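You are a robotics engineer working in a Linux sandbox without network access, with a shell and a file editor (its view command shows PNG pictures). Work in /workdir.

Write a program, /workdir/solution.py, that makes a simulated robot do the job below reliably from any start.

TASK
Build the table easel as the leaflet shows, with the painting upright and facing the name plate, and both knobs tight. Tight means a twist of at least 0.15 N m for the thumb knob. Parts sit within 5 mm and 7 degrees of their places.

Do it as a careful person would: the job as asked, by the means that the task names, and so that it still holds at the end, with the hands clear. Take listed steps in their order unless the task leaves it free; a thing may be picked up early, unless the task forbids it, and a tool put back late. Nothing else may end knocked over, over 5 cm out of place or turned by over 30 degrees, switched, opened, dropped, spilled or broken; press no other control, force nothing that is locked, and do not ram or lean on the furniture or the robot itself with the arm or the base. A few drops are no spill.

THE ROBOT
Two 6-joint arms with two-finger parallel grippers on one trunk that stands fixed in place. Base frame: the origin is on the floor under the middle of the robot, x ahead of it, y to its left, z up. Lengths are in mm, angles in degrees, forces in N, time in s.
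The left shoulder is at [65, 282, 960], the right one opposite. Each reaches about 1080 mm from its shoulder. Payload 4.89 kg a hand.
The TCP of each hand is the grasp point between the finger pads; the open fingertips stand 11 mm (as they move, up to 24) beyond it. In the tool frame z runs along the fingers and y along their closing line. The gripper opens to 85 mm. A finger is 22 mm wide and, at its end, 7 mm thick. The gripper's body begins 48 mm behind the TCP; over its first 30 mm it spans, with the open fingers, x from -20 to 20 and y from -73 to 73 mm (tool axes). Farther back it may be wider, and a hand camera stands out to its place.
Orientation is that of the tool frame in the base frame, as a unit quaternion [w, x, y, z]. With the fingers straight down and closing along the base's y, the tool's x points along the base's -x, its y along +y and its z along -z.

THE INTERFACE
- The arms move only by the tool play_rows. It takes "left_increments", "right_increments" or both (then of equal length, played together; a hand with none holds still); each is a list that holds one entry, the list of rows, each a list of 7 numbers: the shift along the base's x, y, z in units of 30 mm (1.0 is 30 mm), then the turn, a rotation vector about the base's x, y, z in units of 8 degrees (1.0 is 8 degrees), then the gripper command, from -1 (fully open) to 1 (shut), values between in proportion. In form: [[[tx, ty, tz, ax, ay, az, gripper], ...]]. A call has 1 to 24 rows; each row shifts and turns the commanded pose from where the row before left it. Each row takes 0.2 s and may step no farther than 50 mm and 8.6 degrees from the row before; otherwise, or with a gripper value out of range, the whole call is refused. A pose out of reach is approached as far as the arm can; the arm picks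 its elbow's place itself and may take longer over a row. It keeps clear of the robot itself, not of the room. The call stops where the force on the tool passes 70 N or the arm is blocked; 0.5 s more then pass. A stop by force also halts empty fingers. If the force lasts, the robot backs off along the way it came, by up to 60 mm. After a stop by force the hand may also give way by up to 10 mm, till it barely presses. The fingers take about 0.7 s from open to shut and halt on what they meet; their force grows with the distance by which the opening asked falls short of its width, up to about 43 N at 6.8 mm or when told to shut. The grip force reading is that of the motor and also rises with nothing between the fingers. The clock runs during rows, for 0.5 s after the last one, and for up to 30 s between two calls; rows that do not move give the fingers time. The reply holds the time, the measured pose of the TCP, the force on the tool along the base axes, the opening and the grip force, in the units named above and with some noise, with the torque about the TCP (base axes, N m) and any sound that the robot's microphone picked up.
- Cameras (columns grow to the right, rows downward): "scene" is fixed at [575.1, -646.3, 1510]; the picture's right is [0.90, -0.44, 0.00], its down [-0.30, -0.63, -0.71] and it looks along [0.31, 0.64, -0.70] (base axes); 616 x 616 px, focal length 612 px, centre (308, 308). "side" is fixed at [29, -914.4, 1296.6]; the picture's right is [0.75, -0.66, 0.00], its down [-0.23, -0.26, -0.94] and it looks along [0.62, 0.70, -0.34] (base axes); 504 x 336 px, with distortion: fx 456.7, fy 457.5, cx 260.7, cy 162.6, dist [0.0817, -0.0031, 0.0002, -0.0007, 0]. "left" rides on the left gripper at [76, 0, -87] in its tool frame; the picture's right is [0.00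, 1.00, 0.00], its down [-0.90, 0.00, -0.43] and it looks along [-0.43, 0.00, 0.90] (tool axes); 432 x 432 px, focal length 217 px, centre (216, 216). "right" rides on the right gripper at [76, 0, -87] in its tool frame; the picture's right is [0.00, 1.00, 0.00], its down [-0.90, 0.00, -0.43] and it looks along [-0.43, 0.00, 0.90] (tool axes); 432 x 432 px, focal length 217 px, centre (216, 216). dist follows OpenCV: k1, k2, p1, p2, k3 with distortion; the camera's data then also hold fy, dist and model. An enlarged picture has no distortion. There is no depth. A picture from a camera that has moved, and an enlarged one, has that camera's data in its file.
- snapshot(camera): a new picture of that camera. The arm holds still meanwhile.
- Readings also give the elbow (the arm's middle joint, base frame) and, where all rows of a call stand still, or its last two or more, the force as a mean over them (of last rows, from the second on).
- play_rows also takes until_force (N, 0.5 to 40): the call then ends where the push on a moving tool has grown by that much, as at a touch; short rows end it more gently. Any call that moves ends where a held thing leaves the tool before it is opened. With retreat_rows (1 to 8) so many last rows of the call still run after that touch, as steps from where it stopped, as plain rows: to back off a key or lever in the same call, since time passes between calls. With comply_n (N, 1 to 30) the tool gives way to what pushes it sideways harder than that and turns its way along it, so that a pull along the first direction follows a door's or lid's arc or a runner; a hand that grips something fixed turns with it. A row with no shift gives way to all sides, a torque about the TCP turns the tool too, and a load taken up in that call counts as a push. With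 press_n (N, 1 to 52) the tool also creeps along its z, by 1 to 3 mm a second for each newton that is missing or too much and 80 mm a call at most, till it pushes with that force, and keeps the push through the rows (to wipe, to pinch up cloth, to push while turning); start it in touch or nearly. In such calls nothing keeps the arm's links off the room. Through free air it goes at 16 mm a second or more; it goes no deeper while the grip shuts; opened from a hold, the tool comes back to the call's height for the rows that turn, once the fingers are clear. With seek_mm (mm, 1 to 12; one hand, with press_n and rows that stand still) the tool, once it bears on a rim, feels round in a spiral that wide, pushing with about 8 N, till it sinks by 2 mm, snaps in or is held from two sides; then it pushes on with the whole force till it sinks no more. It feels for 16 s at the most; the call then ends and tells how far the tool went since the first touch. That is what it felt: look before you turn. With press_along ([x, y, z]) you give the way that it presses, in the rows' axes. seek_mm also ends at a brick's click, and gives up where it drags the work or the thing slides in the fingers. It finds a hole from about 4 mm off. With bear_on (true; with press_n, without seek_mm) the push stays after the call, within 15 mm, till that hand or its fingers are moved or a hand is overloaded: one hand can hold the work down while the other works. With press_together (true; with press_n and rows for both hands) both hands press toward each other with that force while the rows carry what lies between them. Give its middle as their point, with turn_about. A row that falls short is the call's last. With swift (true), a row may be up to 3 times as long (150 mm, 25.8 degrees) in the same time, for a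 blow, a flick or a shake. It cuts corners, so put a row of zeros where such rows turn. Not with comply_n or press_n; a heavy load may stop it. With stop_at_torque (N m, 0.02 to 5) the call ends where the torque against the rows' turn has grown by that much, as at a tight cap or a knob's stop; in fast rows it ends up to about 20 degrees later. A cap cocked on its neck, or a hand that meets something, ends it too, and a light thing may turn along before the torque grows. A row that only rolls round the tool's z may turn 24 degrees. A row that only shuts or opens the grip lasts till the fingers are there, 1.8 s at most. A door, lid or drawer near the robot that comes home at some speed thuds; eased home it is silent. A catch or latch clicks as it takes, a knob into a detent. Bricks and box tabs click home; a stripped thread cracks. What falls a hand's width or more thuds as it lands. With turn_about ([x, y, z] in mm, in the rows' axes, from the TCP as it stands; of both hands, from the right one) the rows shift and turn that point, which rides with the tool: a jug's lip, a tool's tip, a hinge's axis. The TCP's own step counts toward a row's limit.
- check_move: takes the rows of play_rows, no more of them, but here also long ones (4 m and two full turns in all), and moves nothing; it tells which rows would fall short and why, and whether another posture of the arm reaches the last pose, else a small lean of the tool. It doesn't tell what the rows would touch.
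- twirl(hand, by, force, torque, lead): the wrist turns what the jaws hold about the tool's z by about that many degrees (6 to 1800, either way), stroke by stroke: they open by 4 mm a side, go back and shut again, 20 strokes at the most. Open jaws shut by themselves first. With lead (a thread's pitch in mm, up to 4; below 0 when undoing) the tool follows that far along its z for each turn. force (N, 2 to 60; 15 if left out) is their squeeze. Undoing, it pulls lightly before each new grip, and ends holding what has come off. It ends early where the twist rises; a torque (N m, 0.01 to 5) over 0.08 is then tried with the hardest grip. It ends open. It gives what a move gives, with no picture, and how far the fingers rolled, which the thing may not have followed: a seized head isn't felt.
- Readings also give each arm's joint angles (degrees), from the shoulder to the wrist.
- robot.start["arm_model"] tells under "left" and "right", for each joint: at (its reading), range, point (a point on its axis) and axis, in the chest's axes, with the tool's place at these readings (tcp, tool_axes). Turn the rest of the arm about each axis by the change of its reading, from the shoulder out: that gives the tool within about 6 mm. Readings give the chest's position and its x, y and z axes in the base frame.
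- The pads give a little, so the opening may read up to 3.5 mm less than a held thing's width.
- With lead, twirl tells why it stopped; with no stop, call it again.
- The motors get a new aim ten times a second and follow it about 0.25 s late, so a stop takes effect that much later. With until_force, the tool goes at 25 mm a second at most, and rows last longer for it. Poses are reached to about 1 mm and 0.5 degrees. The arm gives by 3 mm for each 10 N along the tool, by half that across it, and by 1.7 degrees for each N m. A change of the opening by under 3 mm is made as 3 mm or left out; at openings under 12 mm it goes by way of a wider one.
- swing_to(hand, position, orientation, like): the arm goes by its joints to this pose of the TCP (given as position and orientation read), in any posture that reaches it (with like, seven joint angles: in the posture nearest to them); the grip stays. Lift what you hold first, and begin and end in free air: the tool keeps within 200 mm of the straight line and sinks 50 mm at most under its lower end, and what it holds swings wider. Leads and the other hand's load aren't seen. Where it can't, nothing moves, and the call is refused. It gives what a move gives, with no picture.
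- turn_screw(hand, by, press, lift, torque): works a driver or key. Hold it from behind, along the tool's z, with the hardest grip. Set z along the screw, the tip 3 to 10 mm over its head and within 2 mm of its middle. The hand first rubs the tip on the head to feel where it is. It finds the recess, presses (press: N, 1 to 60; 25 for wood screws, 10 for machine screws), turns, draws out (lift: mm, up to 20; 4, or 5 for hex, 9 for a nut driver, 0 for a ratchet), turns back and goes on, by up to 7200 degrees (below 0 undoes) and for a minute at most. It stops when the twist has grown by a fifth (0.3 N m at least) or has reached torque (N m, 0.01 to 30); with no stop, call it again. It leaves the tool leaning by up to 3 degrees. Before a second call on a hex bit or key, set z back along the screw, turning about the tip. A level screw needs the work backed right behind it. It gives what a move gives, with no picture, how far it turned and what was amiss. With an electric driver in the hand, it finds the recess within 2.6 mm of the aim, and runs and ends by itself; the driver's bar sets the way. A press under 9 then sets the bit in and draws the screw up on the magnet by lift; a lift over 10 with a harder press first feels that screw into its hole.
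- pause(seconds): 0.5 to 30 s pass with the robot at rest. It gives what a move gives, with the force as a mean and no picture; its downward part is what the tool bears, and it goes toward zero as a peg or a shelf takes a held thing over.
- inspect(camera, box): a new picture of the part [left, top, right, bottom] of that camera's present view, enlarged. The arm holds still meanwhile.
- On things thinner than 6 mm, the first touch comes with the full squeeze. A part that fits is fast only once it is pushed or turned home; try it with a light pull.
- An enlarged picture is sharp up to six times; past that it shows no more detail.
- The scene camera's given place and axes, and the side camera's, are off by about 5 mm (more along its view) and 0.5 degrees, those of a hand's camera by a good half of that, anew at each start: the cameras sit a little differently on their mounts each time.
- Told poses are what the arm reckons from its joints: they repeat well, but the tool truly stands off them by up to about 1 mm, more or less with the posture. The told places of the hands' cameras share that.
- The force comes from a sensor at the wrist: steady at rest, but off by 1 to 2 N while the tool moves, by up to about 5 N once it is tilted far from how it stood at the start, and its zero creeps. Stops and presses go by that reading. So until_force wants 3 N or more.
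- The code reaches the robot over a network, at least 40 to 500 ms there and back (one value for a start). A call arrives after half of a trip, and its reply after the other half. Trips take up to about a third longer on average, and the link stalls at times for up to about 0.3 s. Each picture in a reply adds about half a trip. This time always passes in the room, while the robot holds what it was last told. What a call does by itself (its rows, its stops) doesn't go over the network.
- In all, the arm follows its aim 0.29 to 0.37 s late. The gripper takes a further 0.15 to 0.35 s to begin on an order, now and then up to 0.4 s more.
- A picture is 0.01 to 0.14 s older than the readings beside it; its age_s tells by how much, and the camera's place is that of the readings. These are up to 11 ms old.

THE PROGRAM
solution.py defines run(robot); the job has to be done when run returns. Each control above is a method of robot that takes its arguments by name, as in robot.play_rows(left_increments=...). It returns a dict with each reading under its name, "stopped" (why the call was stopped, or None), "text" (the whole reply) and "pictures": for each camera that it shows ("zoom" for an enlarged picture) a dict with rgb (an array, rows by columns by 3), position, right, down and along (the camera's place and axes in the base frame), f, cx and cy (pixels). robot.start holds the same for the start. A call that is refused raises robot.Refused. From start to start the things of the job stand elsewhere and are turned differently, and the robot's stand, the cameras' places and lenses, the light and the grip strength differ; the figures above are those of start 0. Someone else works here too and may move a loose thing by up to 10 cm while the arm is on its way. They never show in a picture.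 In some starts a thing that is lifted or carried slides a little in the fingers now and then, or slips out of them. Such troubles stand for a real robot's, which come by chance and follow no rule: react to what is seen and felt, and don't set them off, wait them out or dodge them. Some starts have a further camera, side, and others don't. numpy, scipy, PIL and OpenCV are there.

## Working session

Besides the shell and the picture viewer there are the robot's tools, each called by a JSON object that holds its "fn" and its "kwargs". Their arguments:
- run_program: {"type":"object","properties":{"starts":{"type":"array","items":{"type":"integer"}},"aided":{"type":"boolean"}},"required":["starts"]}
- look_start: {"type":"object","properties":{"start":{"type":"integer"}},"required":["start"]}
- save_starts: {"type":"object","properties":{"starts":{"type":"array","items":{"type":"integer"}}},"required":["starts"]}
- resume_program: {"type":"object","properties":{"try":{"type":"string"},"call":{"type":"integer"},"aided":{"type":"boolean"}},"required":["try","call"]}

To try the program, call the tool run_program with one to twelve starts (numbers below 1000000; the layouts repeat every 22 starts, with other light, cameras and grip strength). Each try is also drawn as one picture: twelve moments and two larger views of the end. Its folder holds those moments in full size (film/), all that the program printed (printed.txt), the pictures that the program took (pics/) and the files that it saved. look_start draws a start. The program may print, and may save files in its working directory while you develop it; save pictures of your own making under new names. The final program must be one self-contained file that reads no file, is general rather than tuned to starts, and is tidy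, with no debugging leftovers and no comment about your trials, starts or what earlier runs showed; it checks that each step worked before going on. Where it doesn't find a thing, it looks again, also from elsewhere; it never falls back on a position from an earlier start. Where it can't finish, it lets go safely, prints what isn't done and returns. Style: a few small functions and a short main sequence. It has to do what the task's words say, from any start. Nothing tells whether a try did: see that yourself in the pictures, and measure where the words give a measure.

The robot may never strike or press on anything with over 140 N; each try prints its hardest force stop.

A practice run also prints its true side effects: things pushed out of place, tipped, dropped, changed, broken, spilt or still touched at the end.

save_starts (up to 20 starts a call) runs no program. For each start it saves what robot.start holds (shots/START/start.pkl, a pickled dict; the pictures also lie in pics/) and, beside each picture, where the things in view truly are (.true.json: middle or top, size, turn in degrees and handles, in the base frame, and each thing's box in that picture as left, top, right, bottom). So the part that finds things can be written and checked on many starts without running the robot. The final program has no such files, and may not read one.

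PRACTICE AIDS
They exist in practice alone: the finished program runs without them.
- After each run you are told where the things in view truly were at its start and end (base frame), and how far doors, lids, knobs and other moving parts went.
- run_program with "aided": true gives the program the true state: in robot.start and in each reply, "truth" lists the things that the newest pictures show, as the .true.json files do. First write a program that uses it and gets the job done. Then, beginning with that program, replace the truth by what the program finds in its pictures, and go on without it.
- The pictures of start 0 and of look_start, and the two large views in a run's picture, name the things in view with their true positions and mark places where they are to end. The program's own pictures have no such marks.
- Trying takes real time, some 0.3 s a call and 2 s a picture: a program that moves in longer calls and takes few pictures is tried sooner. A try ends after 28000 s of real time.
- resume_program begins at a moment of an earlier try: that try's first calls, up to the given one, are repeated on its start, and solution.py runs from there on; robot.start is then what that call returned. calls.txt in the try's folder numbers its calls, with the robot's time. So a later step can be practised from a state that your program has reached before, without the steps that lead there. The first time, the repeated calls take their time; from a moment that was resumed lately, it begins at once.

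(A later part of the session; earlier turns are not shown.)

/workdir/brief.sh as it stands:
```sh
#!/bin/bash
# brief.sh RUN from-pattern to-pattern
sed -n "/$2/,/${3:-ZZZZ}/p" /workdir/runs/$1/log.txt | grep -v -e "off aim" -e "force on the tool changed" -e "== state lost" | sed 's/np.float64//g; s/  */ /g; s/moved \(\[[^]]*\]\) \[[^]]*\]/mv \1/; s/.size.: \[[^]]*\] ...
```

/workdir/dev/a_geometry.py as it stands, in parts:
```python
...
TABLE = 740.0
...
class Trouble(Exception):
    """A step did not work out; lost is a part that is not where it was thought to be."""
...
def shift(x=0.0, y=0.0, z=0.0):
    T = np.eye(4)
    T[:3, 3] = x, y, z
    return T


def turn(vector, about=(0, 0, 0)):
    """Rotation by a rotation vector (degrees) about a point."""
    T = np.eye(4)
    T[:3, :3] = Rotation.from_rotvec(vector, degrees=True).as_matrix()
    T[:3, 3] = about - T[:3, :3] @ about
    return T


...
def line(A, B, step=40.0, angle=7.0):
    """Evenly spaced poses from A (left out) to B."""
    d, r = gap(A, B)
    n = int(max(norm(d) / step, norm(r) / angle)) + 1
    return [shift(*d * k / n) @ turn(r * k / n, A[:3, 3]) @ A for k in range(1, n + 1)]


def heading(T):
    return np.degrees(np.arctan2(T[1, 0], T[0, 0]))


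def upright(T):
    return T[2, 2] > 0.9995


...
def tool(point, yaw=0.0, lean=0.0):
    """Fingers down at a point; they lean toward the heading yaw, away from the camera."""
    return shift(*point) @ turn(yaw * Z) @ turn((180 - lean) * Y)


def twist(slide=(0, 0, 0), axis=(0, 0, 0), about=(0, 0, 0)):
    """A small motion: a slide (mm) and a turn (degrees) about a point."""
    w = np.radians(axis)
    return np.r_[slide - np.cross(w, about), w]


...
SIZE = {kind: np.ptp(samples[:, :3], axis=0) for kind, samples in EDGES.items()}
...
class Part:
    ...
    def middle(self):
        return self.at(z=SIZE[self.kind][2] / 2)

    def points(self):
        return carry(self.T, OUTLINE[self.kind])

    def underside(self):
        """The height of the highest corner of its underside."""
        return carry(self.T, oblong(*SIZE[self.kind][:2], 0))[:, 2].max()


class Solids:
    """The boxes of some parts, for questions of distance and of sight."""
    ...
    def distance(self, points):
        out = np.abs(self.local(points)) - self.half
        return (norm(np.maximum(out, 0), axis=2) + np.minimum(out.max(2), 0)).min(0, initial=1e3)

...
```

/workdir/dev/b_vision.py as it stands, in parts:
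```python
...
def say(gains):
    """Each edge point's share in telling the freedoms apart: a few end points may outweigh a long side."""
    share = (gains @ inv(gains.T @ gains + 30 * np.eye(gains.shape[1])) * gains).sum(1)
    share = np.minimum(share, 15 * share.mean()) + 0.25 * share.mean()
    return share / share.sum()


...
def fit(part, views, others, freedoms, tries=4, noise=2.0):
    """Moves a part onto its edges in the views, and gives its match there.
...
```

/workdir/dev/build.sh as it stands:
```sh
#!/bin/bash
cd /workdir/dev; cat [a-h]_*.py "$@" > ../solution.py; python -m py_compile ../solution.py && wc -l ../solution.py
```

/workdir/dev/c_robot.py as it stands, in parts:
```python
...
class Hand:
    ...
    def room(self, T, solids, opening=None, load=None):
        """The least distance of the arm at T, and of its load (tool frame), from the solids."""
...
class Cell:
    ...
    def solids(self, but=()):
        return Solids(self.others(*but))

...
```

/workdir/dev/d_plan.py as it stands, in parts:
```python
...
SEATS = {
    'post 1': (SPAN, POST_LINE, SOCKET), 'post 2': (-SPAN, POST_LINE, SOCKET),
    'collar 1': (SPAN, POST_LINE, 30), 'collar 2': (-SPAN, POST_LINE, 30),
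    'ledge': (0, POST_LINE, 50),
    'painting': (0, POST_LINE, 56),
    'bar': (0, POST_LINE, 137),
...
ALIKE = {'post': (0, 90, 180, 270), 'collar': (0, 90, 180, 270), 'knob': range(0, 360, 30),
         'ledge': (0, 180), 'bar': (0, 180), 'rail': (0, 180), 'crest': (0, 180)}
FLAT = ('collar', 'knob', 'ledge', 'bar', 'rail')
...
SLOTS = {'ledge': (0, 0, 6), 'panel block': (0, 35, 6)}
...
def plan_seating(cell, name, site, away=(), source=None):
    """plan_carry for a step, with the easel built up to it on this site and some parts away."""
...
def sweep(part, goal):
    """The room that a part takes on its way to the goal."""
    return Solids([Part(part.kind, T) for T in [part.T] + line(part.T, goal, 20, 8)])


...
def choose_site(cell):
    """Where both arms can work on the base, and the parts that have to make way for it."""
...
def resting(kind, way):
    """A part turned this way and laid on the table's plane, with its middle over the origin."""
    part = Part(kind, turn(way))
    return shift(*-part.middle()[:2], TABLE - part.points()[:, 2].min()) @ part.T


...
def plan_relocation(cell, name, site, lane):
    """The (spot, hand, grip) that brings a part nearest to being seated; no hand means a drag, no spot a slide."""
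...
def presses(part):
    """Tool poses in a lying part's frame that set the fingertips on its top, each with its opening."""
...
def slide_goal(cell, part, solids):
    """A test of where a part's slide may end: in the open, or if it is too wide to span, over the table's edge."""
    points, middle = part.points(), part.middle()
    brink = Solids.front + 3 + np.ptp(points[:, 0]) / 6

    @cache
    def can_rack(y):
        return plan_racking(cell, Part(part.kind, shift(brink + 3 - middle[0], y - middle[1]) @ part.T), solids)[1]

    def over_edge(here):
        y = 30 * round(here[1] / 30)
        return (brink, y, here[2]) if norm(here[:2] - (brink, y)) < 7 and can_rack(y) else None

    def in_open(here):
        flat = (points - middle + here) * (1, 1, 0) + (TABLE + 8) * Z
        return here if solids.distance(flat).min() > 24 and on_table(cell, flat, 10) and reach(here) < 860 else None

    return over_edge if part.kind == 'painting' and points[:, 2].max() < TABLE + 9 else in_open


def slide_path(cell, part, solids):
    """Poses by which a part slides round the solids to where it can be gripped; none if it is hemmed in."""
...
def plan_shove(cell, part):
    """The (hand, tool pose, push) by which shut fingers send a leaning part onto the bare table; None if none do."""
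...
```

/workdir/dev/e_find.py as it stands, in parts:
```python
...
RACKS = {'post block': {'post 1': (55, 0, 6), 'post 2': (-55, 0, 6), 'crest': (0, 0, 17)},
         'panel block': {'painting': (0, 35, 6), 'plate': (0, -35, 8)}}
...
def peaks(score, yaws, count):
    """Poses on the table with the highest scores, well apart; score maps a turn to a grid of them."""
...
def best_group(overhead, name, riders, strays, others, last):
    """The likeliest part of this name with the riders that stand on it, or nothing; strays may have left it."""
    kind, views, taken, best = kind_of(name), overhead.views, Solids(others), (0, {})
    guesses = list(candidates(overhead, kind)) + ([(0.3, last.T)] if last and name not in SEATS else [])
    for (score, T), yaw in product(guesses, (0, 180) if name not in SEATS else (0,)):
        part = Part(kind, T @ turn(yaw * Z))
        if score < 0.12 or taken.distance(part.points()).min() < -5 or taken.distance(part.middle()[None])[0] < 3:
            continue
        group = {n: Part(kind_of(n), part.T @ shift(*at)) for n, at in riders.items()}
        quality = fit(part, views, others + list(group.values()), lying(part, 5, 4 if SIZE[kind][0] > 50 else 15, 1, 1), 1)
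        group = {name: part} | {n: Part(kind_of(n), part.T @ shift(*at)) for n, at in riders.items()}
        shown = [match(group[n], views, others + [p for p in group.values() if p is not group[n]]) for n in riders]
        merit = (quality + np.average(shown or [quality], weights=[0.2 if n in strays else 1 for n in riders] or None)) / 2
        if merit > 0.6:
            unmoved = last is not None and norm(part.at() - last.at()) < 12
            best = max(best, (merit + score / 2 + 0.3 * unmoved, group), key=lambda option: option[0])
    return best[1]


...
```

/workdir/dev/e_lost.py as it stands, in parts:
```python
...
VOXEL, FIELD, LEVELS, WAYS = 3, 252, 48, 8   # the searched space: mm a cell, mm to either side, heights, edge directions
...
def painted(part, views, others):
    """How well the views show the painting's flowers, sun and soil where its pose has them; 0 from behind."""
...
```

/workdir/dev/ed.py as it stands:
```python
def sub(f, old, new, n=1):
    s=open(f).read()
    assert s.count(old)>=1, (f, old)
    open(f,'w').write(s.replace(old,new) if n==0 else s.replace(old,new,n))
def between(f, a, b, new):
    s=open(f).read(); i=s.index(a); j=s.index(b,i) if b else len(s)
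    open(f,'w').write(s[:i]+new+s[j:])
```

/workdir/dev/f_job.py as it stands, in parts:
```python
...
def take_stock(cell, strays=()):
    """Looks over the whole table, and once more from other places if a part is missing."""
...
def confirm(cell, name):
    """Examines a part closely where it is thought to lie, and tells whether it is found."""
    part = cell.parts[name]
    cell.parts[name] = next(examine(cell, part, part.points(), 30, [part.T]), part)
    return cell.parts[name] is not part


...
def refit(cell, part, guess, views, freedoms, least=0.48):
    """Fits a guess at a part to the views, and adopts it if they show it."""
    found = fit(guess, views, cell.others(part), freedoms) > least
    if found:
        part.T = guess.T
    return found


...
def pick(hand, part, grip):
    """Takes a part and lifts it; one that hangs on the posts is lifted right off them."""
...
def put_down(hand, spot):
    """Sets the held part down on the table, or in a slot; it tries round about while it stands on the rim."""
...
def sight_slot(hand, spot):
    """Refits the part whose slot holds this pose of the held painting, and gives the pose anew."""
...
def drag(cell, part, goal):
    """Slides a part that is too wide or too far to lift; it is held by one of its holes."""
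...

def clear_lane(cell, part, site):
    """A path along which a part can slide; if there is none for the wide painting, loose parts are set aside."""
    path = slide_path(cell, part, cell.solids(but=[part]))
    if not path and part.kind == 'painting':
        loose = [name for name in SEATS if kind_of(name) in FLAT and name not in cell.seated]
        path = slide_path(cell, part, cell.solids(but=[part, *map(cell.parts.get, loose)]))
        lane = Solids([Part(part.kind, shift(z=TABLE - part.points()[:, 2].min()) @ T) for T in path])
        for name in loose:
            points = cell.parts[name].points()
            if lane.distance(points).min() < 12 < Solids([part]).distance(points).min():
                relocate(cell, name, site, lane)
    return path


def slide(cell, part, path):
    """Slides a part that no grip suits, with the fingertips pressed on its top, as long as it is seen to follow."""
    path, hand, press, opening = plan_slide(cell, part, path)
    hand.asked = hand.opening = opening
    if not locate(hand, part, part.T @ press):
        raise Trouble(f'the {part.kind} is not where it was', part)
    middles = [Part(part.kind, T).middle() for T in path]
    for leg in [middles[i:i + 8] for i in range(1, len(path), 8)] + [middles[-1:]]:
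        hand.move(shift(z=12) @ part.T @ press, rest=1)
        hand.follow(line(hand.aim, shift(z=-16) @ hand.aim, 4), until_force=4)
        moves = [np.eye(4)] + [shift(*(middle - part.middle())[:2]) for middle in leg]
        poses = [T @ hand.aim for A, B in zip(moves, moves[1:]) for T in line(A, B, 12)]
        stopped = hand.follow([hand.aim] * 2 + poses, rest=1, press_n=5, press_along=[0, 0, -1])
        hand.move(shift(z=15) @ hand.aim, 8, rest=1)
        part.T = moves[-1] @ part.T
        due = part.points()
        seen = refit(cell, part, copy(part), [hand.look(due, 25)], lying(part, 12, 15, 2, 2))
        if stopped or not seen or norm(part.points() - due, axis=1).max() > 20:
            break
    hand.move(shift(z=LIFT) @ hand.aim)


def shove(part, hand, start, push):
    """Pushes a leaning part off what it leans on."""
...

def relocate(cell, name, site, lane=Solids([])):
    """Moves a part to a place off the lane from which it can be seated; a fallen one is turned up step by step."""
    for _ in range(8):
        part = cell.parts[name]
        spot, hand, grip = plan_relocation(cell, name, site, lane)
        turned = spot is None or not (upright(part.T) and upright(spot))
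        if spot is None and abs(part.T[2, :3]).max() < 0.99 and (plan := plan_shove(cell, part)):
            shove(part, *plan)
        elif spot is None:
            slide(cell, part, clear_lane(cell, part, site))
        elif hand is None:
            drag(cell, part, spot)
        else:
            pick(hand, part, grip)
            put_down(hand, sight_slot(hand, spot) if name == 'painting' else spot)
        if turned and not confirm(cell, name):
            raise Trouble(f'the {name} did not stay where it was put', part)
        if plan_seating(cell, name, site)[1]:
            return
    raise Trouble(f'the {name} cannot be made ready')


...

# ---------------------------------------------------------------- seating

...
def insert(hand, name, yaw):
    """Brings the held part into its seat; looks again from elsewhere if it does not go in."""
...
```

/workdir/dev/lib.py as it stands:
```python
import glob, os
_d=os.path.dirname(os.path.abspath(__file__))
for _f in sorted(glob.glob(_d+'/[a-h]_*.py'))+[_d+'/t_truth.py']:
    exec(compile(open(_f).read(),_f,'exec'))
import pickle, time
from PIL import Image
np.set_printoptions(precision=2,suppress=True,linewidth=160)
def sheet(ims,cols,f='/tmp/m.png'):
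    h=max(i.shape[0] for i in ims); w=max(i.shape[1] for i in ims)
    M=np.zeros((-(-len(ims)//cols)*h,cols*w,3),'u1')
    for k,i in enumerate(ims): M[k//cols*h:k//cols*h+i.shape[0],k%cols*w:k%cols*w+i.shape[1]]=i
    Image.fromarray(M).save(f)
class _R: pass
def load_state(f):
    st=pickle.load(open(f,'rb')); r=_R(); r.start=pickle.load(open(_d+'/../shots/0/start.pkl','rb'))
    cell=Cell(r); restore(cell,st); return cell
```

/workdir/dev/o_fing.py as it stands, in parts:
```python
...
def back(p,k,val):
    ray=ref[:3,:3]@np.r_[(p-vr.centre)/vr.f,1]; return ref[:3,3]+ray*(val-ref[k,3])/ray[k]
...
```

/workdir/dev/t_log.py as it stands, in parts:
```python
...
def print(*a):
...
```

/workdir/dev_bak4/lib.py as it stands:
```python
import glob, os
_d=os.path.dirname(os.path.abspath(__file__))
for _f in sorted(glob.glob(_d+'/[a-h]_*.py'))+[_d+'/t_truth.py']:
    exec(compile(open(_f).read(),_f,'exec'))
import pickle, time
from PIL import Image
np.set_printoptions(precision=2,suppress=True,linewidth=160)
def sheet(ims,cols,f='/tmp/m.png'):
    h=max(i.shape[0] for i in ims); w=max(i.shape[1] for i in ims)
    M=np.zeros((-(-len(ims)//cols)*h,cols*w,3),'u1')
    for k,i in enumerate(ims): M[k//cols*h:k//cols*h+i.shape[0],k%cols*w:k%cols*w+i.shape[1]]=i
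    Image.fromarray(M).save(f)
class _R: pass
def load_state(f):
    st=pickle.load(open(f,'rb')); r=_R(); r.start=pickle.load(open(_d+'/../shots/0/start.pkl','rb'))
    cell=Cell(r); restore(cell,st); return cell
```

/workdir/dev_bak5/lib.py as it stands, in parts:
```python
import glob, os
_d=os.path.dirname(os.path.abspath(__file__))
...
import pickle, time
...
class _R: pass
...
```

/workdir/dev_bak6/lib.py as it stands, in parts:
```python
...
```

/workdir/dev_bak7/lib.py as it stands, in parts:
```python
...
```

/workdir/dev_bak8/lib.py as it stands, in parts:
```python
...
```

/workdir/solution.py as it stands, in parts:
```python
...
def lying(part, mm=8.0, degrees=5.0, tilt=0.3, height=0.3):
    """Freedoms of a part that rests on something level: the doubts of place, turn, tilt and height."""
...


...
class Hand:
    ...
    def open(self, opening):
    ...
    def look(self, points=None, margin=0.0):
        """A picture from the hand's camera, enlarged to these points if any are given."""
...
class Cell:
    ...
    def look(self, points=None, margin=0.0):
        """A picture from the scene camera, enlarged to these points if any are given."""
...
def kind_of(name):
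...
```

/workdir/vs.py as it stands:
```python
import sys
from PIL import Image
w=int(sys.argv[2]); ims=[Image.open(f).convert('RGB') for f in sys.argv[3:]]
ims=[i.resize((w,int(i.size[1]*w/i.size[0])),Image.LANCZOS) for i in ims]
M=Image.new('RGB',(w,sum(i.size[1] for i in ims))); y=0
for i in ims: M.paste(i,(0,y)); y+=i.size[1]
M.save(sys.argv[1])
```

```bash
cd /workdir; ./brief.sh 033_start139 "== state post 2" | head -42 | cut -c1-140; for s in 141 142 145 146 147 148 149; do echo == $s; ./brief.sh 033_start$s "FORCED" | grep -e find# -e relocate -e Trying -e shove -e "  slide" -e " slide p" -e "state bar" | sed 's/ q [0-9.]* err/ /; s/ true.*cpu/ cpu/' | awk '{printf "%s |", $0} END{print ""}' | sed 's/find#[0-9]* \[[0-9]*\]//g; s/ at \[[^]]*\]//g; s/painting//g; s/cpu [0-9]*//g; s/array//g; s/  */ /g' | cut -c1-1300; done
```

```text
== state post 2 call 140 t 315.8 real 13
 pick collar left lean 35 w 28 cost 3.5 at [700. 75. 740.] 0
 fit#28 [142] t=320 locate collar q=0.88 mv [0.24 1.65 0.5 ] err [-0.85 0.64 0.5 ] yaw 0.2/-180.0 z[740.0, 760.0]
 fit#29 [144] t=322 take collar q=0.99 mv [ 0.09 -0.12 0.07] err [-0.77 0.52 0.57] yaw 0.2/-180.0 z[740.0, 760.0]
 fit#30 [150] t=331 sight_bearer post q=0.84 mv [-2.98 0.51 0.12] err [0.13 0.59 0.12] yaw 87.7/-93.0 z[746.0, 932.0]
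 fit#31 [151] t=331 check_hold collar q=0.73 mv [-0.85 0.08 0.29] err [-0.48 0.17 1.05] yaw -2.7/177.0 z[953.0, 974.0]
  pecks 0.5
 fit#32 [157] t=346 check_hold collar q=0.78 mv [-0.03 -0.03 0.01] err [-1.31 0.5 1.16] yaw -2.1/178.0 z[770.0, 790.0]
 shortfall 1.3
 fit#33 [162] t=354 locate collar q=0.70 mv [1.78 0.06 0.2 ] err [0.36 0.82 0.2 ] yaw -2.4/178.0 z[770.0, 790.0]
== state collar 1 call 162 t 353.5 real 14
 pick collar left lean 35 w 28 cost 3.5 at [703.94 220.24 739.68] 7
 fit#34 [164] t=358 locate collar q=0.84 mv [-0.38 0.21 0.77] err [-0.53 0.47 0.45] yaw 6.9/97.0 z[740.0, 760.0]
 fit#35 [166] t=360 take collar q=0.96 mv [ 0.14 -0.08 0.1 ] err [-0.42 0.38 0.55] yaw 6.9/97.0 z[740.0, 760.0]
 [171] stop: stopped in row 16 (left hand): the held thing left the tool; the comma F [-1.7, 1.1, -0.1] M [-0.16, -0.21, 0.11] op 0.0
 [171] heard: ['heard: thud']
 [172] heard: ['heard: thud']
Trying again: the collar slipped in the fingers.
 TILTED {'name': 'collar', 'centre': [907.0, -239.0, 10.0], 'yaw': -92.0, 'tilt': 180, 'foot_top_z': [0.0, 20.0]}
 stock [((272.0), 'collar 2'), ((1.9), 'plate'), ((1.8), 'panel block'), ((1.8), 'painting')] 16 table [ 580. -555. 1011.28 695. ]
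 find#37 [199] far collar at [778. 32.] -> tilt 19 q 0.48 err [-102. 199.1 917.7] true ([907.0, -239.0, 10.0], 180, 0.0) cpu 8
 find#38 [210] near collar at [806. -40.] -> None true ([907.0, -239.0, 10.0], 180, 0.0) cpu 17
 find#39 [210] far collar at [778. 32.] -> None true ([907.0, -239.0, 10.0], 180, 0.0) cpu 34
 find#40 [221] far collar at [ 778. -148.] -> tilt 78 q 0.44 err [-60.3 162.1 746.2] true ([907.0, -239.0, 10.0], 180, 0.0) cpu 8
 find#41 [232] near collar at [847. -78.] -> None true ([907.0, -239.0, 10.0], 180, 0.0) cpu 15
 find#42 [232] far collar at [ 778. -148.] -> None true ([907.0, -239.0, 10.0], 180, 0.0) cpu 33
 find#43 [243] far collar at [778. 212.] -> tilt 84 q 0.50 err [-111.2 441. 757.6] true ([907.0, -239.0, 10.0], 180, 0.0) cpu 10
 find#44 [253] near collar at [796. 202.] -> None true ([907.0, -239.0, 10.0], 180, 0.0) cpu 16
 find#45 [253] far collar at [778. 212.] -> tilt 90 q 0.31 err [-110.2 509.3 758.4] true ([907.0, -239.0, 10.0], 180, 0.0) cpu 33
 find#46 [264] near collar at [797. 270.] -> None true ([907.0, -239.0, 10.0], 180, 0.0) cpu 21
 find#47 [264] far collar at [778. 212.] -> None true ([907.0, -239.0, 10.0], 180, 0.0) cpu 55
 find#48 [273] far collar at [650. 32.] -> tilt 23 q 0.45 err [-92.1 195.7 769.9] true ([907.0, -239.0, 10.0], 180, 0.0) cpu 8
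 find#49 [284] near collar at [816. -43.] -> None true ([907.0, -239.0, 10.0], 180, 0.0) cpu 14
 find#50 [284] far collar at [650. 32.] -> tilt 90 q 0.35 err [-179. 357.9 747.6] true ([907.0, -239.0, 10.0], 180, 0.0) cpu 30
 find#51 [295] near collar at [728. 119.] -> None true ([907.0, -239.0, 10.0], 180, 0.0) cpu 21
 find#52 [295] far collar at [650. 32.] -> None true ([907.0, -239.0, 10.0], 180, 0.0) cpu 52
 find#53 [306] far collar at [958. 32.] -> None true ([907.0, -239.0, 10.0], 180, 0.0) cpu 15
 find#54 [315] far collar at [ 650. -148.] -> tilt 75 q 0.52 err [-196.8 52.4 746.8] true ([907.0, -239.0, 10.0], 180, 0.0) cpu 11
 find#55 [323] near collar at [ 710. -186.] -> None true ([907.0, -239.0, 10.0], 180, 0.0) cpu 24
 find#56 [323] far collar at [ 650. -148.] -> tilt 90 q 0.43 err [-176.8 125. 740.9] true ([907.0, -239.0, 10.0], 180, 0.0) cpu 45
 find#57 [332] near collar at [ 730. -114.] -> None true ([907.0, -239.0, 10.0], 180, 0.0) cpu 25
 find#58 [332] far collar at [ 650. -148.] -> None true ([907.0, -239.0, 10.0], 180, 0.0) cpu 71
== 141
Trying again: forced drop of . | far -> tilt 90 [-1.2 -1.4 3.1] | near -> tilt 90 [-0.3 1.7 0. ] | relocate tilt 90 -> slide | slide right 46 steps [872. -44. 743.] -> [608. 210. 743.] turn [0. 0. 0.] | fit#45 [206] t=470 slide q=0.96 mv [0.68 2.55 0.19] err [-1.1 0.97 0.74] yaw 121.4/121.0 z[740.0, 746.0] | fit#46 [211] t=479 slide q=0.97 mv [ 0.9 -0.74 -0.11] err [-1.25 0.59 0.62] yaw 121.4/121.0 z[740.0, 746.0] | fit#47 [216] t=487 slide q=0.88 mv [ 1.06 -0.44 -0.03] err [-0.89 0.38 0.62] yaw 121.5/122.0 z[740.0, 746.0] | fit#48 [221] t=496 slide q=0.89 mv [ 1.54 -0.74 0.24] err [-0.62 0.79 0.87] yaw 121.5/122.0 z[740.0, 746.0] | fit#49 [226] t=505 slide q=0.97 mv [ 1.64 -0.59 -0.39] err [-1.11 0.2 0.55] yaw 121.5/122.0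 z[740.0, 746.0] | fit#50 [231] t=513 slide q=0.91 mv [ 1.03 -0.44 0.11] err [-0.39 0.52 0.57] yaw 121.5/122.0 z[740.0, 746.0] | fit#51 [236] t=520 slide q=0.91 mv [ 0.77 -0.24 0.18] err [-0.66 0.74 0.68] yaw 121.4/122.0 z[740.0, 746.0] | near -> tilt 90 [0. 0. 0.] | relocate tilt 90 -> (90, ([762., -77., 861.])) | near -> tilt 90 [-1.4 1.4 -0.3] | relocate tilt 90 -> (0, ([738., -40., 796.])) | near -> tilt 0 [ 0.6 -0.5 -2.6] |Trying again: the bar is not where it was. | far bar -> tilt 0 [-0.5 0.6 0. ] | near bar -> tilt 0 [-0.8 1.1 0. ] |Trying again: forced 
== 142
Trying again: forced drop of . | far -> tilt 72 [ 0.6 0. -0.1] | near -> tilt 72 [-0.5 -0.1 0.2] | relocate tilt 72 -> (90, ([ 932., -296., 812.])) | near -> tilt 90 [ 0.7 0.1 -0. ] | relocate tilt 90 -> (0, ([ 926., -252., 746.])) | near -> tilt 0 [-0.2 0. -0.1] |Trying again: forced drop of bar. | far bar -> tilt 0 [-0.8 -0. 1.6] | near bar -> tilt 0 [-0.5 0.7 1.6] | relocate bar tilt 0 -> slide | near bar -> tilt 90 [-0.2 0.3 0. ] | relocate bar tilt 90 -> (50, ([894., 70., 751.])) | near bar -> tilt 0 [-0.1 -0.4 0. ] |== state bar call 414 t 988.0 real 54 |
== 145
Trying again: forced drop of . | far -> tilt 90 [-0.3 -0.3 0. ] | near -> tilt 90 [-0.6 -0.9 0. ] | relocate tilt 90 -> slide | slide left 44 steps [899. 42. 743.] -> [609. 270. 743.] turn [0. 0. 0.] | fit#45 [209] t=516 slide q=0.88 mv [ 0.23 -0.68 0.04] err [-1.7 -0.39 0.14] yaw 22.3/22.0 z[740.0, 746.0] | fit#46 [214] t=525 slide q=0.90 mv [ 0.01 -0.53 0.13] err [-1.49 -0.03 0.3 ] yaw 21.9/22.0 z[740.0, 746.0] | fit#47 [219] t=534 slide q=0.92 mv [ 0.49 -1.32 -0.21] err [-1.41 0.17 0.05] yaw 21.7/22.0 z[740.0, 746.0] | fit#48 [224] t=544 slide q=0.90 mv [ 3.36 -0.17 0.06] err [-1.17 0.07 0.12] yaw 21.7/22.0 z[740.0, 746.0] | fit#49 [229] t=553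 slide q=0.93 mv [1.69 0.06 0.21] err [-1.33 -0.31 0.32] yaw 21.6/22.0 z[740.0, 746.0] | fit#50 [234] t=561 slide q=0.97 mv [ 0.46 -0.51 -0.01] err [-0.98 -0.52 0.26] yaw 21.7/22.0 z[740.0, 746.0] | fit#51 [239] t=568 slide q=0.92 mv [ 0.04 -0.36 -0.16] err [-1.36 -0.36 0.21] yaw 21.7/22.0 z[740.0, 746.0] | near -> tilt 90 [-0.6 -0.5 0. ] | relocate tilt 90 -> (90, ([748., 43., 862.])) | near -> tilt 90 [-1.5 0.1 0. ] | relocate tilt 90 -> (1, ([ 846., -283., 747.])) | near -> tilt 0 [ 0.4 -0.3 0.4] |Trying again: forced drop of bar. | far bar -> tilt 0 [-0.9 0.4 0. ] | near bar -> tilt 0 [-0.8 0.4 0. ] | relocate bar tilt 0 -> (0, ([825.
== 146
Trying again: forced drop of bar. | far bar -> tilt 90 [0.6 0.1 0. ] | near bar -> tilt 90 [0.4 0.4 0. ] | relocate bar tilt 90 -> (50, ([786., 250., 751.])) |Trying again: the bar slipped in the fingers. | far bar -> tilt 90 [-0.6 1.1 0. ] | near bar -> tilt 90 [-0.1 1. 0. ] | relocate bar tilt 90 -> (50, ([786., 250., 751.])) | near bar -> tilt 0 [1.4 0.3 0. ] |== state bar call 318 t 761.2 real 36 |
== 147
Trying again: forced drop of . | far -> tilt 105 [-1. 0.7 1.4] | near -> tilt 105 [-0.9 0.5 0.5] | relocate tilt 105 -> slide | shove ('right', ([631., -60., 802.]), ([169., -98., 0.])) | near -> None |Trying again: the did not stay where it was put. | far -> None | far -> None | far -> None | far -> tilt 106 [-1.4 0.4 0.6] | near -> tilt 105 [-1. 0.6 0.2] | relocate tilt 105 -> slide | shove ('right', ([ 644., -102., 768.]), ([164., -60., 0.])) | near -> tilt 90 [-0.9 1. 0. ] | relocate tilt 90 -> slide | relocate rail tilt 0 -> (0, ([ 625., -450., 740.])) | relocate knob 1 tilt 0 -> (0, ([ 700., -350., 740.])) | slide right 23 steps [ 834. -185. 743.] -> [ 609. -240. 743.] turn [0. 0. 0.] | fit#59 [334] t=938 slide q=0.96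 mv [5.35 0.57 0.22] err [-1.09 -0.52 0.11] yaw -26.9/-27.0 z[740.0, 746.0] | fit#60 [339] t=948 slide q=0.98 mv [ 3.31 0.14 -0.07] err [-0.52 -0.35 0.05] yaw -26.9/-27.0 z[740.0, 746.0] | fit#61 [344] t=957 slide q=0.96 mv [ 1.88 -1.14 0.09] err [-1.16 -0.13 0.1 ] yaw -26.9/-27.0 z[740.0, 746.0] | fit#62 [349] t=964 slide q=0.95 mv [ 1.64 -0.89 -0.14] err [-0.37 -0.89 -0.04] yaw -26.9/-27.0 z[740.0, 746.0] | near -> tilt 90 [-0.8 0.3 0. ] | relocate tilt 90 -> (90, ([676., -24., 861.])) | near -> tilt 90 [-0.7 -0.4 -0.2] | relocate tilt 90 -> (0, ([ 882., -394
== 148
Trying again: forced drop of . | far -> tilt 69 [-0.4 0.1 1.1] | near -> tilt 69 [-0. -0.2 1.2] | relocate tilt 69 -> slide | shove None | slide right 48 steps [725. -43. 772.] -> [ 673. -345. 772.] turn [0. 0. 0.] | fit#45 [207] t=445 slide q=0.40 mv [14.69 8.17 0.51] err [-46.37 32.11 4.64] yaw -63.2/-64.0 z[751.0, 782.0] | near -> tilt 75 [-0.4 -0. 1. ] | relocate tilt 75 -> slide | shove ('left', ([ 751., -112., 796.]), ([-80., 96., 0.])) | near -> tilt 76 [ 0.4 -0.2 -0.2] | relocate tilt 76 -> slide | shove ('left', ([726., -74., 793.]), ([-50., 42., 0.])) | near -> tilt 76 [ 0.1 -0.4 0.5] | relocate tilt 76 -> slide | shove ('left', ([705., -74., 780.]), ([-35., 42., 0.])) | near -> tilt 90 [-0. -0.1 0. ] | relocate tilt 90 -> slide | slide left 4 steps [636. 11. 743.] -> [608. 0. 743.] turn [0. 0. 0.] | fit#51 [268] t=690 slide q=0.97 mv [1.17 2.05 0.86] err [0.42 0.07 0.35] yaw -50.0/-50.0 z[740.0, 746.0] | fit#52 [273] t=696 slide q=0.95 mv [ 0.73 1.16 -0.17] err [1.01 0.15 0.17] yaw -50.0/-50.0 z[740.0, 746.0] | near -> tilt 90 [ 0. -0.1 0. ] | relocate tilt 90 -> (90, ([770., 24., 861.])) | near -> tilt 90 [-0. 0. -0.3] | relocate tilt 90 -> (0, ([ 844., -332., 746.])) | near -> tilt 5 [ 0.5 -0.5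 0.4] | relocate tilt 5 -> (0, ([788., -18., 795.])) | near -> tilt 0 [ 0.
== 149
Trying again: forced drop of . | far -> tilt 118 [ 0.2 -0.5 0.1] | near -> tilt 118 [-0.1 -0.7 -0.1] | relocate tilt 118 -> slide | shove ('right', ([ 859., -119., 808.]), ([-64., 11., 0.])) | near -> tilt 103 [ 0.4 -0.1 -0.3] | relocate tilt 103 -> slide | shove ('right', ([871., -80., 786.]), ([-61., -22., 0.])) | near -> tilt 90 [ 0.4 -0.7 0. ] | relocate tilt 90 -> slide | relocate rail tilt 1 -> (0, ([ 700., -350., 740.])) | slide right 21 steps [ 759. -117. 743.] -> [ 608. -180. 743.] turn [0. 0. 0.] | fit#50 [263] t=621 slide q=0.82 mv [1.94 3.47 0.85] err [-0.35 2.35 0.57] yaw -127.2/-127.0 z[740.0, 746.0] | fit#51 [268] t=629 slide q=0.87 mv [ 1.75 -0.56 -0.43] err [0.4 1.08 0.85] yaw -127.3/-127.0 z[740.0, 746.0] | fit#52 [273] t=636 slide q=0.94 mv [ 0.23 0.11 -0.22] err [1.09 1.03 0.69] yaw -127.2/-127.0 z[740.0, 746.0] | fit#53 [278] t=642 slide q=0.95 mv [0.08 0.57 0.27] err [1. 1.57 0.92] yaw -127.2/-127.0 z[740.0, 746.0] | near -> tilt 90 [ 0.6 -0.7 0. ] | relocate tilt 90 -> (0, ([707., 35., 796.])) | near -> tilt 0 [-0.4 0.5 -0.3] |Trying again: forced drop of bar. | far bar -> tilt 0 [-0. -1. 0.] | near bar -> tilt 0 [-0.6 -0.3 0. ] |== state bar call 400 t 972.1 real 48 |
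```

```bash
cd /workdir/dev; cat > /tmp/d.py <<'EOF'
import sys; sys.path.insert(0,'/workdir/dev')
from lib import *
cell=load_state('/workdir/runs/033_start140/state_reloc75.pkl'); part=cell.parts['painting']; solids=cell.solids(but=[part])
for n,p in cell.parts.items(): print(n,p.middle().round(),round(heading(p.T)),end='; ')
print()
path=clear_lane(cell,part,cell.parts['base'].T); print([Part('painting',T).middle().round() for T in path])
for (press,op),h in product(presses(part),cell.hands):
    r=[round(h.room(T@press,solids,op)) for T in path[:3]]
    if max(r,default=-1e3)>-5: print(h.name,op,r)
EOF
python /tmp/d.py | head -20
```

```text
leaflet [1098. -335.  874.] 15; base [703. -22. 755.] -117; ledge [710. -25. 798.] -117; bar [701. 330. 748.] 87; rail [ 586. -357.  747.] 111; post block [891. 330. 753.] -68; post 1 [ 671. -104.  839.] -117; post 2 [749.  54. 838.] -117; crest [891. 329. 787.] -68; panel block [ 873. -247.  749.] -73; painting [ 623. -329.  743.] -47; plate [ 839. -257.  765.] -73; collar 1 [ 670. -104.  780.] -117; collar 2 [749.  54. 779.] -117; knob 1 [ 642. -202.  750.] -2; knob 2 [859. -47. 750.] 0; 
[array([ 623., -329.,  743.]), array([ 609., -330.,  743.])]
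right 80 [4, -7]
right 80 [4, -7]
right 56.0 [-4, -7]
right 56.0 [-4, -7]
left 80 [-1000, -1]
right 80 [7, -1]
right 80 [2, -7]
right 56.0 [-1, -7]
right 80 [2, -7]
left 80 [-1000, -1]
right 80 [7, -1]
right 56.0 [-1, -7]
right 80 [9, 0]
right 80 [0, -8]
right 56.0 [-1, -7]
right 80 [0, -7]
right 80 [0, -7]
left 80 [-1000, -4]
```

```bash
cd /workdir; ls runs/033_start140/f0[5-7]*.jpg | head -40 | tr '\n' ' '; python vs.py /tmp/v.png 1200 runs/033_start140/f047_find.jpg runs/033_start140/f064_find.jpg runs/033_start140/f075_find.jpg
```

```text
runs/033_start140/f050_painting.jpg runs/033_start140/f051_painting.jpg runs/033_start140/f052_painting.jpg runs/033_start140/f053_painting.jpg runs/033_start140/f054_find.jpg runs/033_start140/f055_painting.jpg runs/033_start140/f056_painting.jpg runs/033_start140/f057_find.jpg runs/033_start140/f058_painting.jpg runs/033_start140/f059_painting.jpg runs/033_start140/f060_find.jpg runs/033_start140/f061_painting.jpg runs/033_start140/f062_painting.jpg runs/033_start140/f063_painting.jpg runs/033_start140/f064_find.jpg runs/033_start140/f065_painting.jpg runs/033_start140/f066_painting.jpg runs/033_start140/f067_painting.jpg runs/033_start140/f068_find.jpg runs/033_start140/f069_lost.jpg runs/033_start140/f070_find.jpg runs/033_start140/f071_find.jpg runs/033_start140/f072_painting.jpg runs/033_start140/f073_painting.jpg runs/033_start140/f074_painting.jpg runs/033_start140/f075_find.jpg runs/033_start140/f076_lost.jpg runs/033_start140/f077_find.jpg runs/033_start140/f078_find.jpg runs/033_start140/f079_lost.jpg 
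```

View /tmp/v.png

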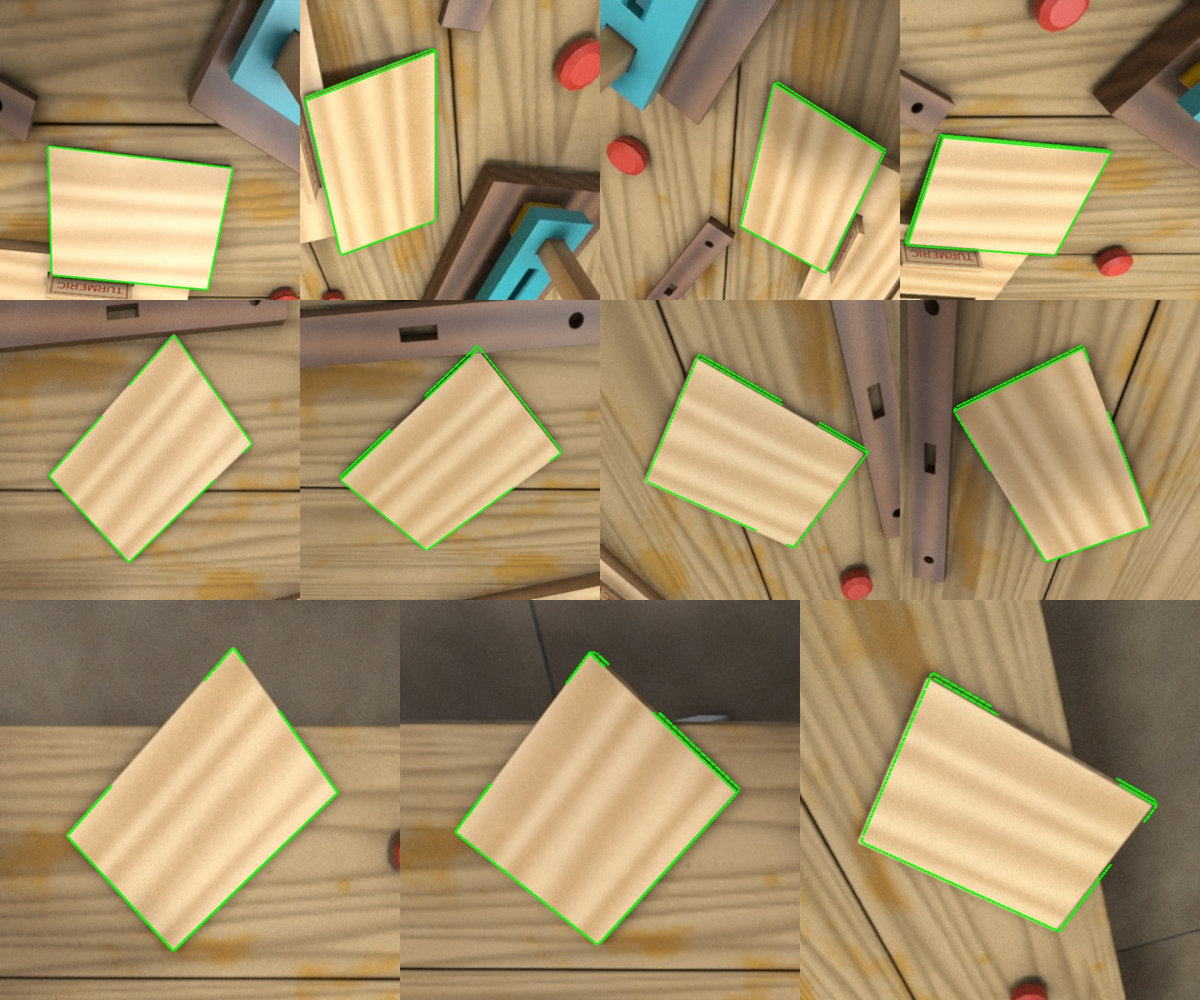

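```bash
cd /workdir; cp -r dev dev_bak9; cd dev; python - <<'EOF'
from ed import *
f='f_job.py'
between(f,"def clear_lane(","def slide(",'''def clear_lane(cell, part, site):
    """A path along which a part can slide; if there is none for the wide painting, loose parts are set aside."""
    path = slide_path(cell, part, cell.solids(but=[part]))
    if not path and part.kind == 'painting':
        loose = [name for name in SEATS if kind_of(name) in FLAT and name not in cell.seated
                 and (part.lies_flat() or Solids([part]).distance(cell.parts[name].points()).min() > 12)]
        path = slide_path(cell, part, cell.solids(but=[part, *map(cell.parts.get, loose)]))
        lane = Solids([Part(part.kind, shift(z=TABLE - part.points()[:, 2].min()) @ T) for T in path])
        for name in loose:
            if lane.distance(cell.parts[name].points()).min() < 12:
                relocate(cell, name, site, lane)
    return path


''')
sub(f,"[hand.look(due, 25)], lying(part, 12, 15, 2, 2))","[hand.look(due, 25)], lying(part, 12, 15, 2, 2), 0.62)")
between(f,"def relocate(","# ---------------------------------------------------------------- seating",'''def work_free(cell, name, site):
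    """Pushes or slides a part that no grip suits. What it touched may have gone along, and is looked for anew."""
    part = cell.parts[name]
    touches = cell.solids(but=[part]).distance(part.points()).min() < 4
    if abs(part.T[2, :3]).max() < 0.99 and (plan := plan_shove(cell, part)):
        shove(part, *plan)
    else:
        slide(cell, part, clear_lane(cell, part, site))
    if touches:
        take_stock(cell, [name])
    cell.parts[name] = part


def relocate(cell, name, site, lane=Solids([])):
    """Moves a part to a place off the lane from which it can be seated; a fallen one is turned up step by step."""
    for _ in range(10):
        part = cell.parts[name]
        spot, hand, grip = plan_relocation(cell, name, site, lane)
        turned = spot is None or not (upright(part.T) and upright(spot))
        if spot is None:
            work_free(cell, name, site)
        elif hand is None:
            drag(cell, part, spot)
        else:
            pick(hand, part, grip)
            put_down(hand, sight_slot(hand, spot) if name == 'painting' else spot)
        if turned and not confirm(cell, name):
            raise Trouble(f'the {name} did not stay where it was put', part)
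        if plan_seating(cell, name, site)[1]:
            return
    raise Trouble(f'the {name} cannot be made ready')


def place_base(cell):
    """Draws the base to where both arms reach it; parts in the way are set aside."""
    site, away = choose_site(cell)
    stays, lane = site is cell.parts['base'].T, sweep(cell.parts['base'], site)
    for name in [name for name in SEATS if cell.parts[name] in away or not upright(cell.parts[name].T)]:
        relocate(cell, name, site, lane)
    if not stays:
        drag(cell, cell.parts['base'], site)


''')
sub('a_geometry.py','''    def underside(self):''','''    def lies_flat(self):
        """Whether it lies on the table on its broadest side."""
        return self.points()[:, 2].max() < TABLE + SIZE[self.kind].min() + 3

    def underside(self):''')
sub('d_plan.py',"part.kind == 'painting' and points[:, 2].max() < TABLE + 9 else in_open","part.kind == 'painting' and part.lies_flat() else in_open")
EOF
./build.sh; awk 'length>120{print FILENAME": "FNR": "length}' ../solution.py; cat > /tmp/unused.py <<'EOF'
import ast,collections,re
src=open('/workdir/solution.py').read(); t=ast.parse(src)
words=collections.Counter(re.findall(r'[A-Za-z_]\w*',src))
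for n in ast.walk(t):
    if isinstance(n,(ast.FunctionDef,ast.ClassDef)) and words[n.name]<2: print('def',n.name)
    if isinstance(n,ast.alias) and words[n.asname or n.name]<2: print('import',n.name)
    if isinstance(n,ast.Name) and isinstance(n.ctx,ast.Store) and words[n.id]<2: print('name',n.id)
for fn in ast.walk(t):
    if isinstance(fn,ast.FunctionDef):
        st={n.id for n in ast.walk(fn) if isinstance(n,ast.Name) and isinstance(n.ctx,ast.Store)}|{a.arg for a in fn.args.args}
        ld={n.id for n in ast.walk(fn) if isinstance(n,ast.Name) and isinstance(n.ctx,ast.Load)}
        if st-ld-{'_','self'}: print(fn.name,st-ld-{'_','self'})
import builtins
top={n.id for n in ast.walk(t) if isinstance(n,ast.Name) and isinstance(n.ctx,ast.Store)}|{n.name for n in ast.walk(t) if isinstance(n,(ast.FunctionDef,ast.ClassDef))}|{a.arg for a in ast.walk(t) if isinstance(a,ast.arg)}|{(n.asname or n.name) for n in ast.walk(t) if isinstance(n,ast.alias)}|{n.name for n in ast.walk(t) if isinstance(n,ast.ExceptHandler)}
print('undefined',{n.id for n in ast.walk(t) if isinstance(n,ast.Name)}-top-set(dir(builtins)))
EOF
python /tmp/unused.py
```

```text
1918 ../solution.py
../solution.py: 245: 122
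../solution.py: 423: 129
../solution.py: 549: 124
../solution.py: 730: 126
../solution.py: 930: 126
../solution.py: 1061: 132
../solution.py: 1135: 123
../solution.py: 1173: 123
../solution.py: 1176: 123
../solution.py: 1192: 124
../solution.py: 1202: 121
../solution.py: 1257: 125
../solution.py: 1339: 124
../solution.py: 1500: 123
undefined set()
```

```bash
cd /workdir/dev; awk 'length>120{print FNR": "$0}' ../solution.py
```

```text
245:     """Swing, upper arm, elbow, wrist pitch, wrist yaw and roll (radians); if out of reach None, or anyhow the nearest."""
423:     return np.average((trust > 0.12) / (1 + (offsets / 1.3) ** 6), weights=None if freedoms is None else say(gains @ freedoms.T))
549:             poses = [T for following in poses[done:done + 1] for T in line(self.aim, following, 47, 8.4)] + poses[done + 1:]
730:     'knob': [Grip((0, 0, 11), yaw, lean, 26, floor=4 - abs(lean) / 25) for yaw in ALIKE['knob'] for lean in (0, 20, 38, -35)],
930:     return [Part('painting', cell.parts[holder].T @ shift(*floor - TABLE * Z) @ turn(yaw * Z) @ resting('painting', roll * Y))
1061:         for height, lean, twirl, hand in product(np.arange(TABLE + 3, back[2] - 1, 3), (0, 20, -20), (90, 270, 0, 180), cell.hands):
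1135:     return peaks(score, {'knob': (0,), 'collar': range(0, 90, 10)}.get(kind, range(0, 180, 3)), 18 if kind in RACKS else 4)
1173:         quality = fit(part, views, others + list(group.values()), lying(part, 5, 4 if SIZE[kind][0] > 50 else 15, 1, 1), 1)
1176:         merit = (quality + np.average(shown or [quality], weights=[0.2 if n in strays else 1 for n in riders] or None)) / 2
1192:             twins = [part for n, part in cell.parts.items() if n != name and part.kind == kind_of(name) and n not in strays]
1202: VOXEL, FIELD, LEVELS, WAYS = 3, 252, 48, 8   # the searched space: mm a cell, mm to either side, heights, edge directions
1257:             way = np.rint((np.arctan2(ways[upper, 1], ways[upper, 0]) + np.radians(angle)) * WAYS / np.pi).astype(int) % WAYS
1339:         bonus = 0.012 * (flip.T * expected)[:3, :3].sum() + (painted(flip, views, others) if part.kind == 'painting' else 0)
1500:     refit(hand.cell, part, guess, [view], [twist(1.5 * e) for e in (x, y, Z)] + [twist(axis=a, about=pads) for a in turns])
```

```bash
cd /workdir/dev; python - <<'EOF'
from ed import *
sub('a_geometry.py','''    """Swing, upper arm, elbow, wrist pitch, wrist yaw and roll (radians); if out of reach None, or anyhow the nearest."""
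''','''    """Swing, upper arm, elbow, wrist pitch, wrist yaw and roll (radians).

    For a pose out of reach it gives None, or with 'anyhow' the nearest posture.
    """
''')
sub('b_vision.py',"    return np.average((trust > 0.12) / (1 + (offsets / 1.3) ** 6), weights=None if freedoms is None else say(gains @ freedoms.T))",
"    weights = None if freedoms is None else say(gains @ freedoms.T)\n    return np.average((trust > 0.12) / (1 + (offsets / 1.3) ** 6), weights=weights)")
sub('c_robot.py',"            poses = [T for following in poses[done:done + 1] for T in line(self.aim, following, 47, 8.4)] + poses[done + 1:]",
"            poses = poses[done:] and line(self.aim, poses[done], 47, 8.4) + poses[done + 1:]")
d='d_plan.py'
sub(d,"26, floor=4 - abs(lean) / 25) for yaw in ALIKE['knob']","26, floor=4 - abs(lean) / 25)\n             for yaw in ALIKE['knob']")
sub(d,"""    return [Part('painting', cell.parts[holder].T @ shift(*floor - TABLE * Z) @ turn(yaw * Z) @ resting('painting', roll * Y))
            for roll, (holder, floor), yaw in product((0, 90, -90, 180), SLOTS.items(), (0, 180))]""",
"""    slots = [cell.parts[holder].T @ shift(*floor - TABLE * Z) for holder, floor in SLOTS.items()]
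    return [Part('painting', slot @ turn(yaw * Z) @ resting('painting', roll * Y))
            for roll, slot, yaw in product((0, 90, -90, 180), slots, (0, 180))]""")
sub(d,"""        for height, lean, twirl, hand in product(np.arange(TABLE + 3, back[2] - 1, 3), (0, 20, -20), (90, 270, 0, 180), cell.hands):
            start = tool((*(back - 20 * way)[:2], height + abs(lean) / 8), yaw + twirl, lean)""",
"""        heights = np.arange(TABLE + 3, back[2] - 1, 3)
        for height, lean, roll, hand in product(heights, (0, 20, -20), (90, 270, 0, 180), cell.hands):
            start = tool((*(back - 20 * way)[:2], height + abs(lean) / 8), yaw + roll, lean)""")
e='e_find.py'
sub(e,"    return peaks(score, {'knob': (0,), 'collar': range(0, 90, 10)}.get(kind, range(0, 180, 3)), 18 if kind in RACKS else 4)",
"    yaws = {'knob': (0,), 'collar': range(0, 90, 10)}.get(kind, range(0, 180, 3))\n    return peaks(score, yaws, 18 if kind in RACKS else 4)")
sub(e,"        quality = fit(part, views, others + list(group.values()), lying(part, 5, 4 if SIZE[kind][0] > 50 else 15, 1, 1), 1)",
"        freedoms = lying(part, 5, 4 if SIZE[kind][0] > 50 else 15, 1, 1)\n        quality = fit(part, views, others + list(group.values()), freedoms, 1)")
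sub(e,"        merit = (quality + np.average(shown or [quality], weights=[0.2 if n in strays else 1 for n in riders] or None)) / 2\n        if merit > 0.6:",
"        weights = [0.2 if n in strays else 1 for n in riders]\n        support = (quality + np.average(shown, weights=weights)) / 2 if riders else quality\n        if support > 0.6:")
sub(e,"(merit + score / 2","(support + score / 2")
sub(e,"            twins = [part for n, part in cell.parts.items() if n != name and part.kind == kind_of(name) and n not in strays]",
"            twins = [part for n, part in cell.parts.items() if part.kind == kind_of(name) and n not in (name, *strays)]")
l='e_lost.py'
sub(l,"VOXEL, FIELD, LEVELS, WAYS = 3, 252, 48, 8   # the searched space: mm a cell, mm to either side, heights, edge directions",
"# The searched space: mm a cell, mm to either side, number of heights, number of edge directions.\nVOXEL, FIELD, LEVELS, WAYS = 3, 252, 48, 8")
sub(l,"            way = np.rint((np.arctan2(ways[upper, 1], ways[upper, 0]) + np.radians(angle)) * WAYS / np.pi).astype(int) % WAYS",
"            way = np.arctan2(ways[upper, 1], ways[upper, 0]) + np.radians(angle)\n            way = np.rint(way * WAYS / np.pi).astype(int) % WAYS")
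sub(l,"        bonus = 0.012 * (flip.T * expected)[:3, :3].sum() + (painted(flip, views, others) if part.kind == 'painting' else 0)",
"        bonus = painted(flip, views, others) if part.kind == 'painting' else 0\n        bonus += 0.012 * (flip.T * expected)[:3, :3].sum()")
sub('f_job.py',"    refit(hand.cell, part, guess, [view], [twist(1.5 * e) for e in (x, y, Z)] + [twist(axis=a, about=pads) for a in turns])",
"    freedoms = [twist(1.5 * e) for e in (x, y, Z)] + [twist(axis=a, about=pads) for a in turns]\n    refit(hand.cell, part, guess, [view], freedoms)")
EOF
./build.sh; awk 'length>120{print FNR": "$0}' ../solution.py; python /tmp/unused.py; grep -n "print\|open(" ../solution.py; cat > /tmp/sv.py <<'EOF'
import sys; sys.path.insert(0,'/workdir/dev')
from lib import *
import glob
print(glob.glob('/workdir/runs/015_*/data.pkl')[:2])
EOF
python /tmp/sv.py; grep -l "data.pkl" *.py; (timeout 300 python o_re.py 033_start140:46 033_start147:60 2>&1 | tail -3); python o_right.py 1 033_start140:painting:reloc60 033_start140:painting:reloc64
```

```text
1932 ../solution.py
undefined set()
575:    def open(self, opening):
1007:    def in_open(here):
1539:        hand.open(0)
1548:    hand.open(opening)
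1898:        hand.open(85)
1907:            print(f'Trying again: {trouble}.')
1928:        print('The easel is built.')
1930:        print(f'Not done: {", ".join(name for name in SEATS if name not in cell.seated)} ({trouble}).')
['/workdir/runs/015_start23/data.pkl', '/workdir/runs/015_start25/data.pkl']
o_calib.py
o_s.py
o_s2.py
o_tab.py
t_collect.py
    F=[f for f in pickle.load(open(f'../runs/{run}/finds.pkl','rb')) if f['n']==int(n)][0]
      ~~~~~~~~~~~~~~~~~~~~~~~~~~~~~~~~~~~~~~~~~~~~~~~~~~~~~~~~~~~~~~~~~~~~~~~~~~~~~~~~~^^^
IndexError: list index out of range
painting [ 772. -335.] (rail [ 750. -475.]) [slide r 16 [ 608. -330.]] [l c26 w6 90>-15 tilt 90 [730.  15.]] [r c20 w6 75>-15 tilt 0 [710. -25.]] SEAT r c0 w6 0>0 13s
painting [ 698. -335.] [slide r 4 [ 664. -334.]] [slide r 3 [ 647. -328.]] [slide r 4 [ 609. -330.]] [l c26 w6 -90>-15 tilt 90 [730.  15.]] [r c20 w6 75>-15 tilt 0 [710. -25.]] SEAT r c0 w6 0>0 21s
```

```bash
cd /workdir; cp solution.py sol_v1.py; md5sum solution.py
```

```text
66763e66fa721f38855c6b6ba6a79674  solution.py
```

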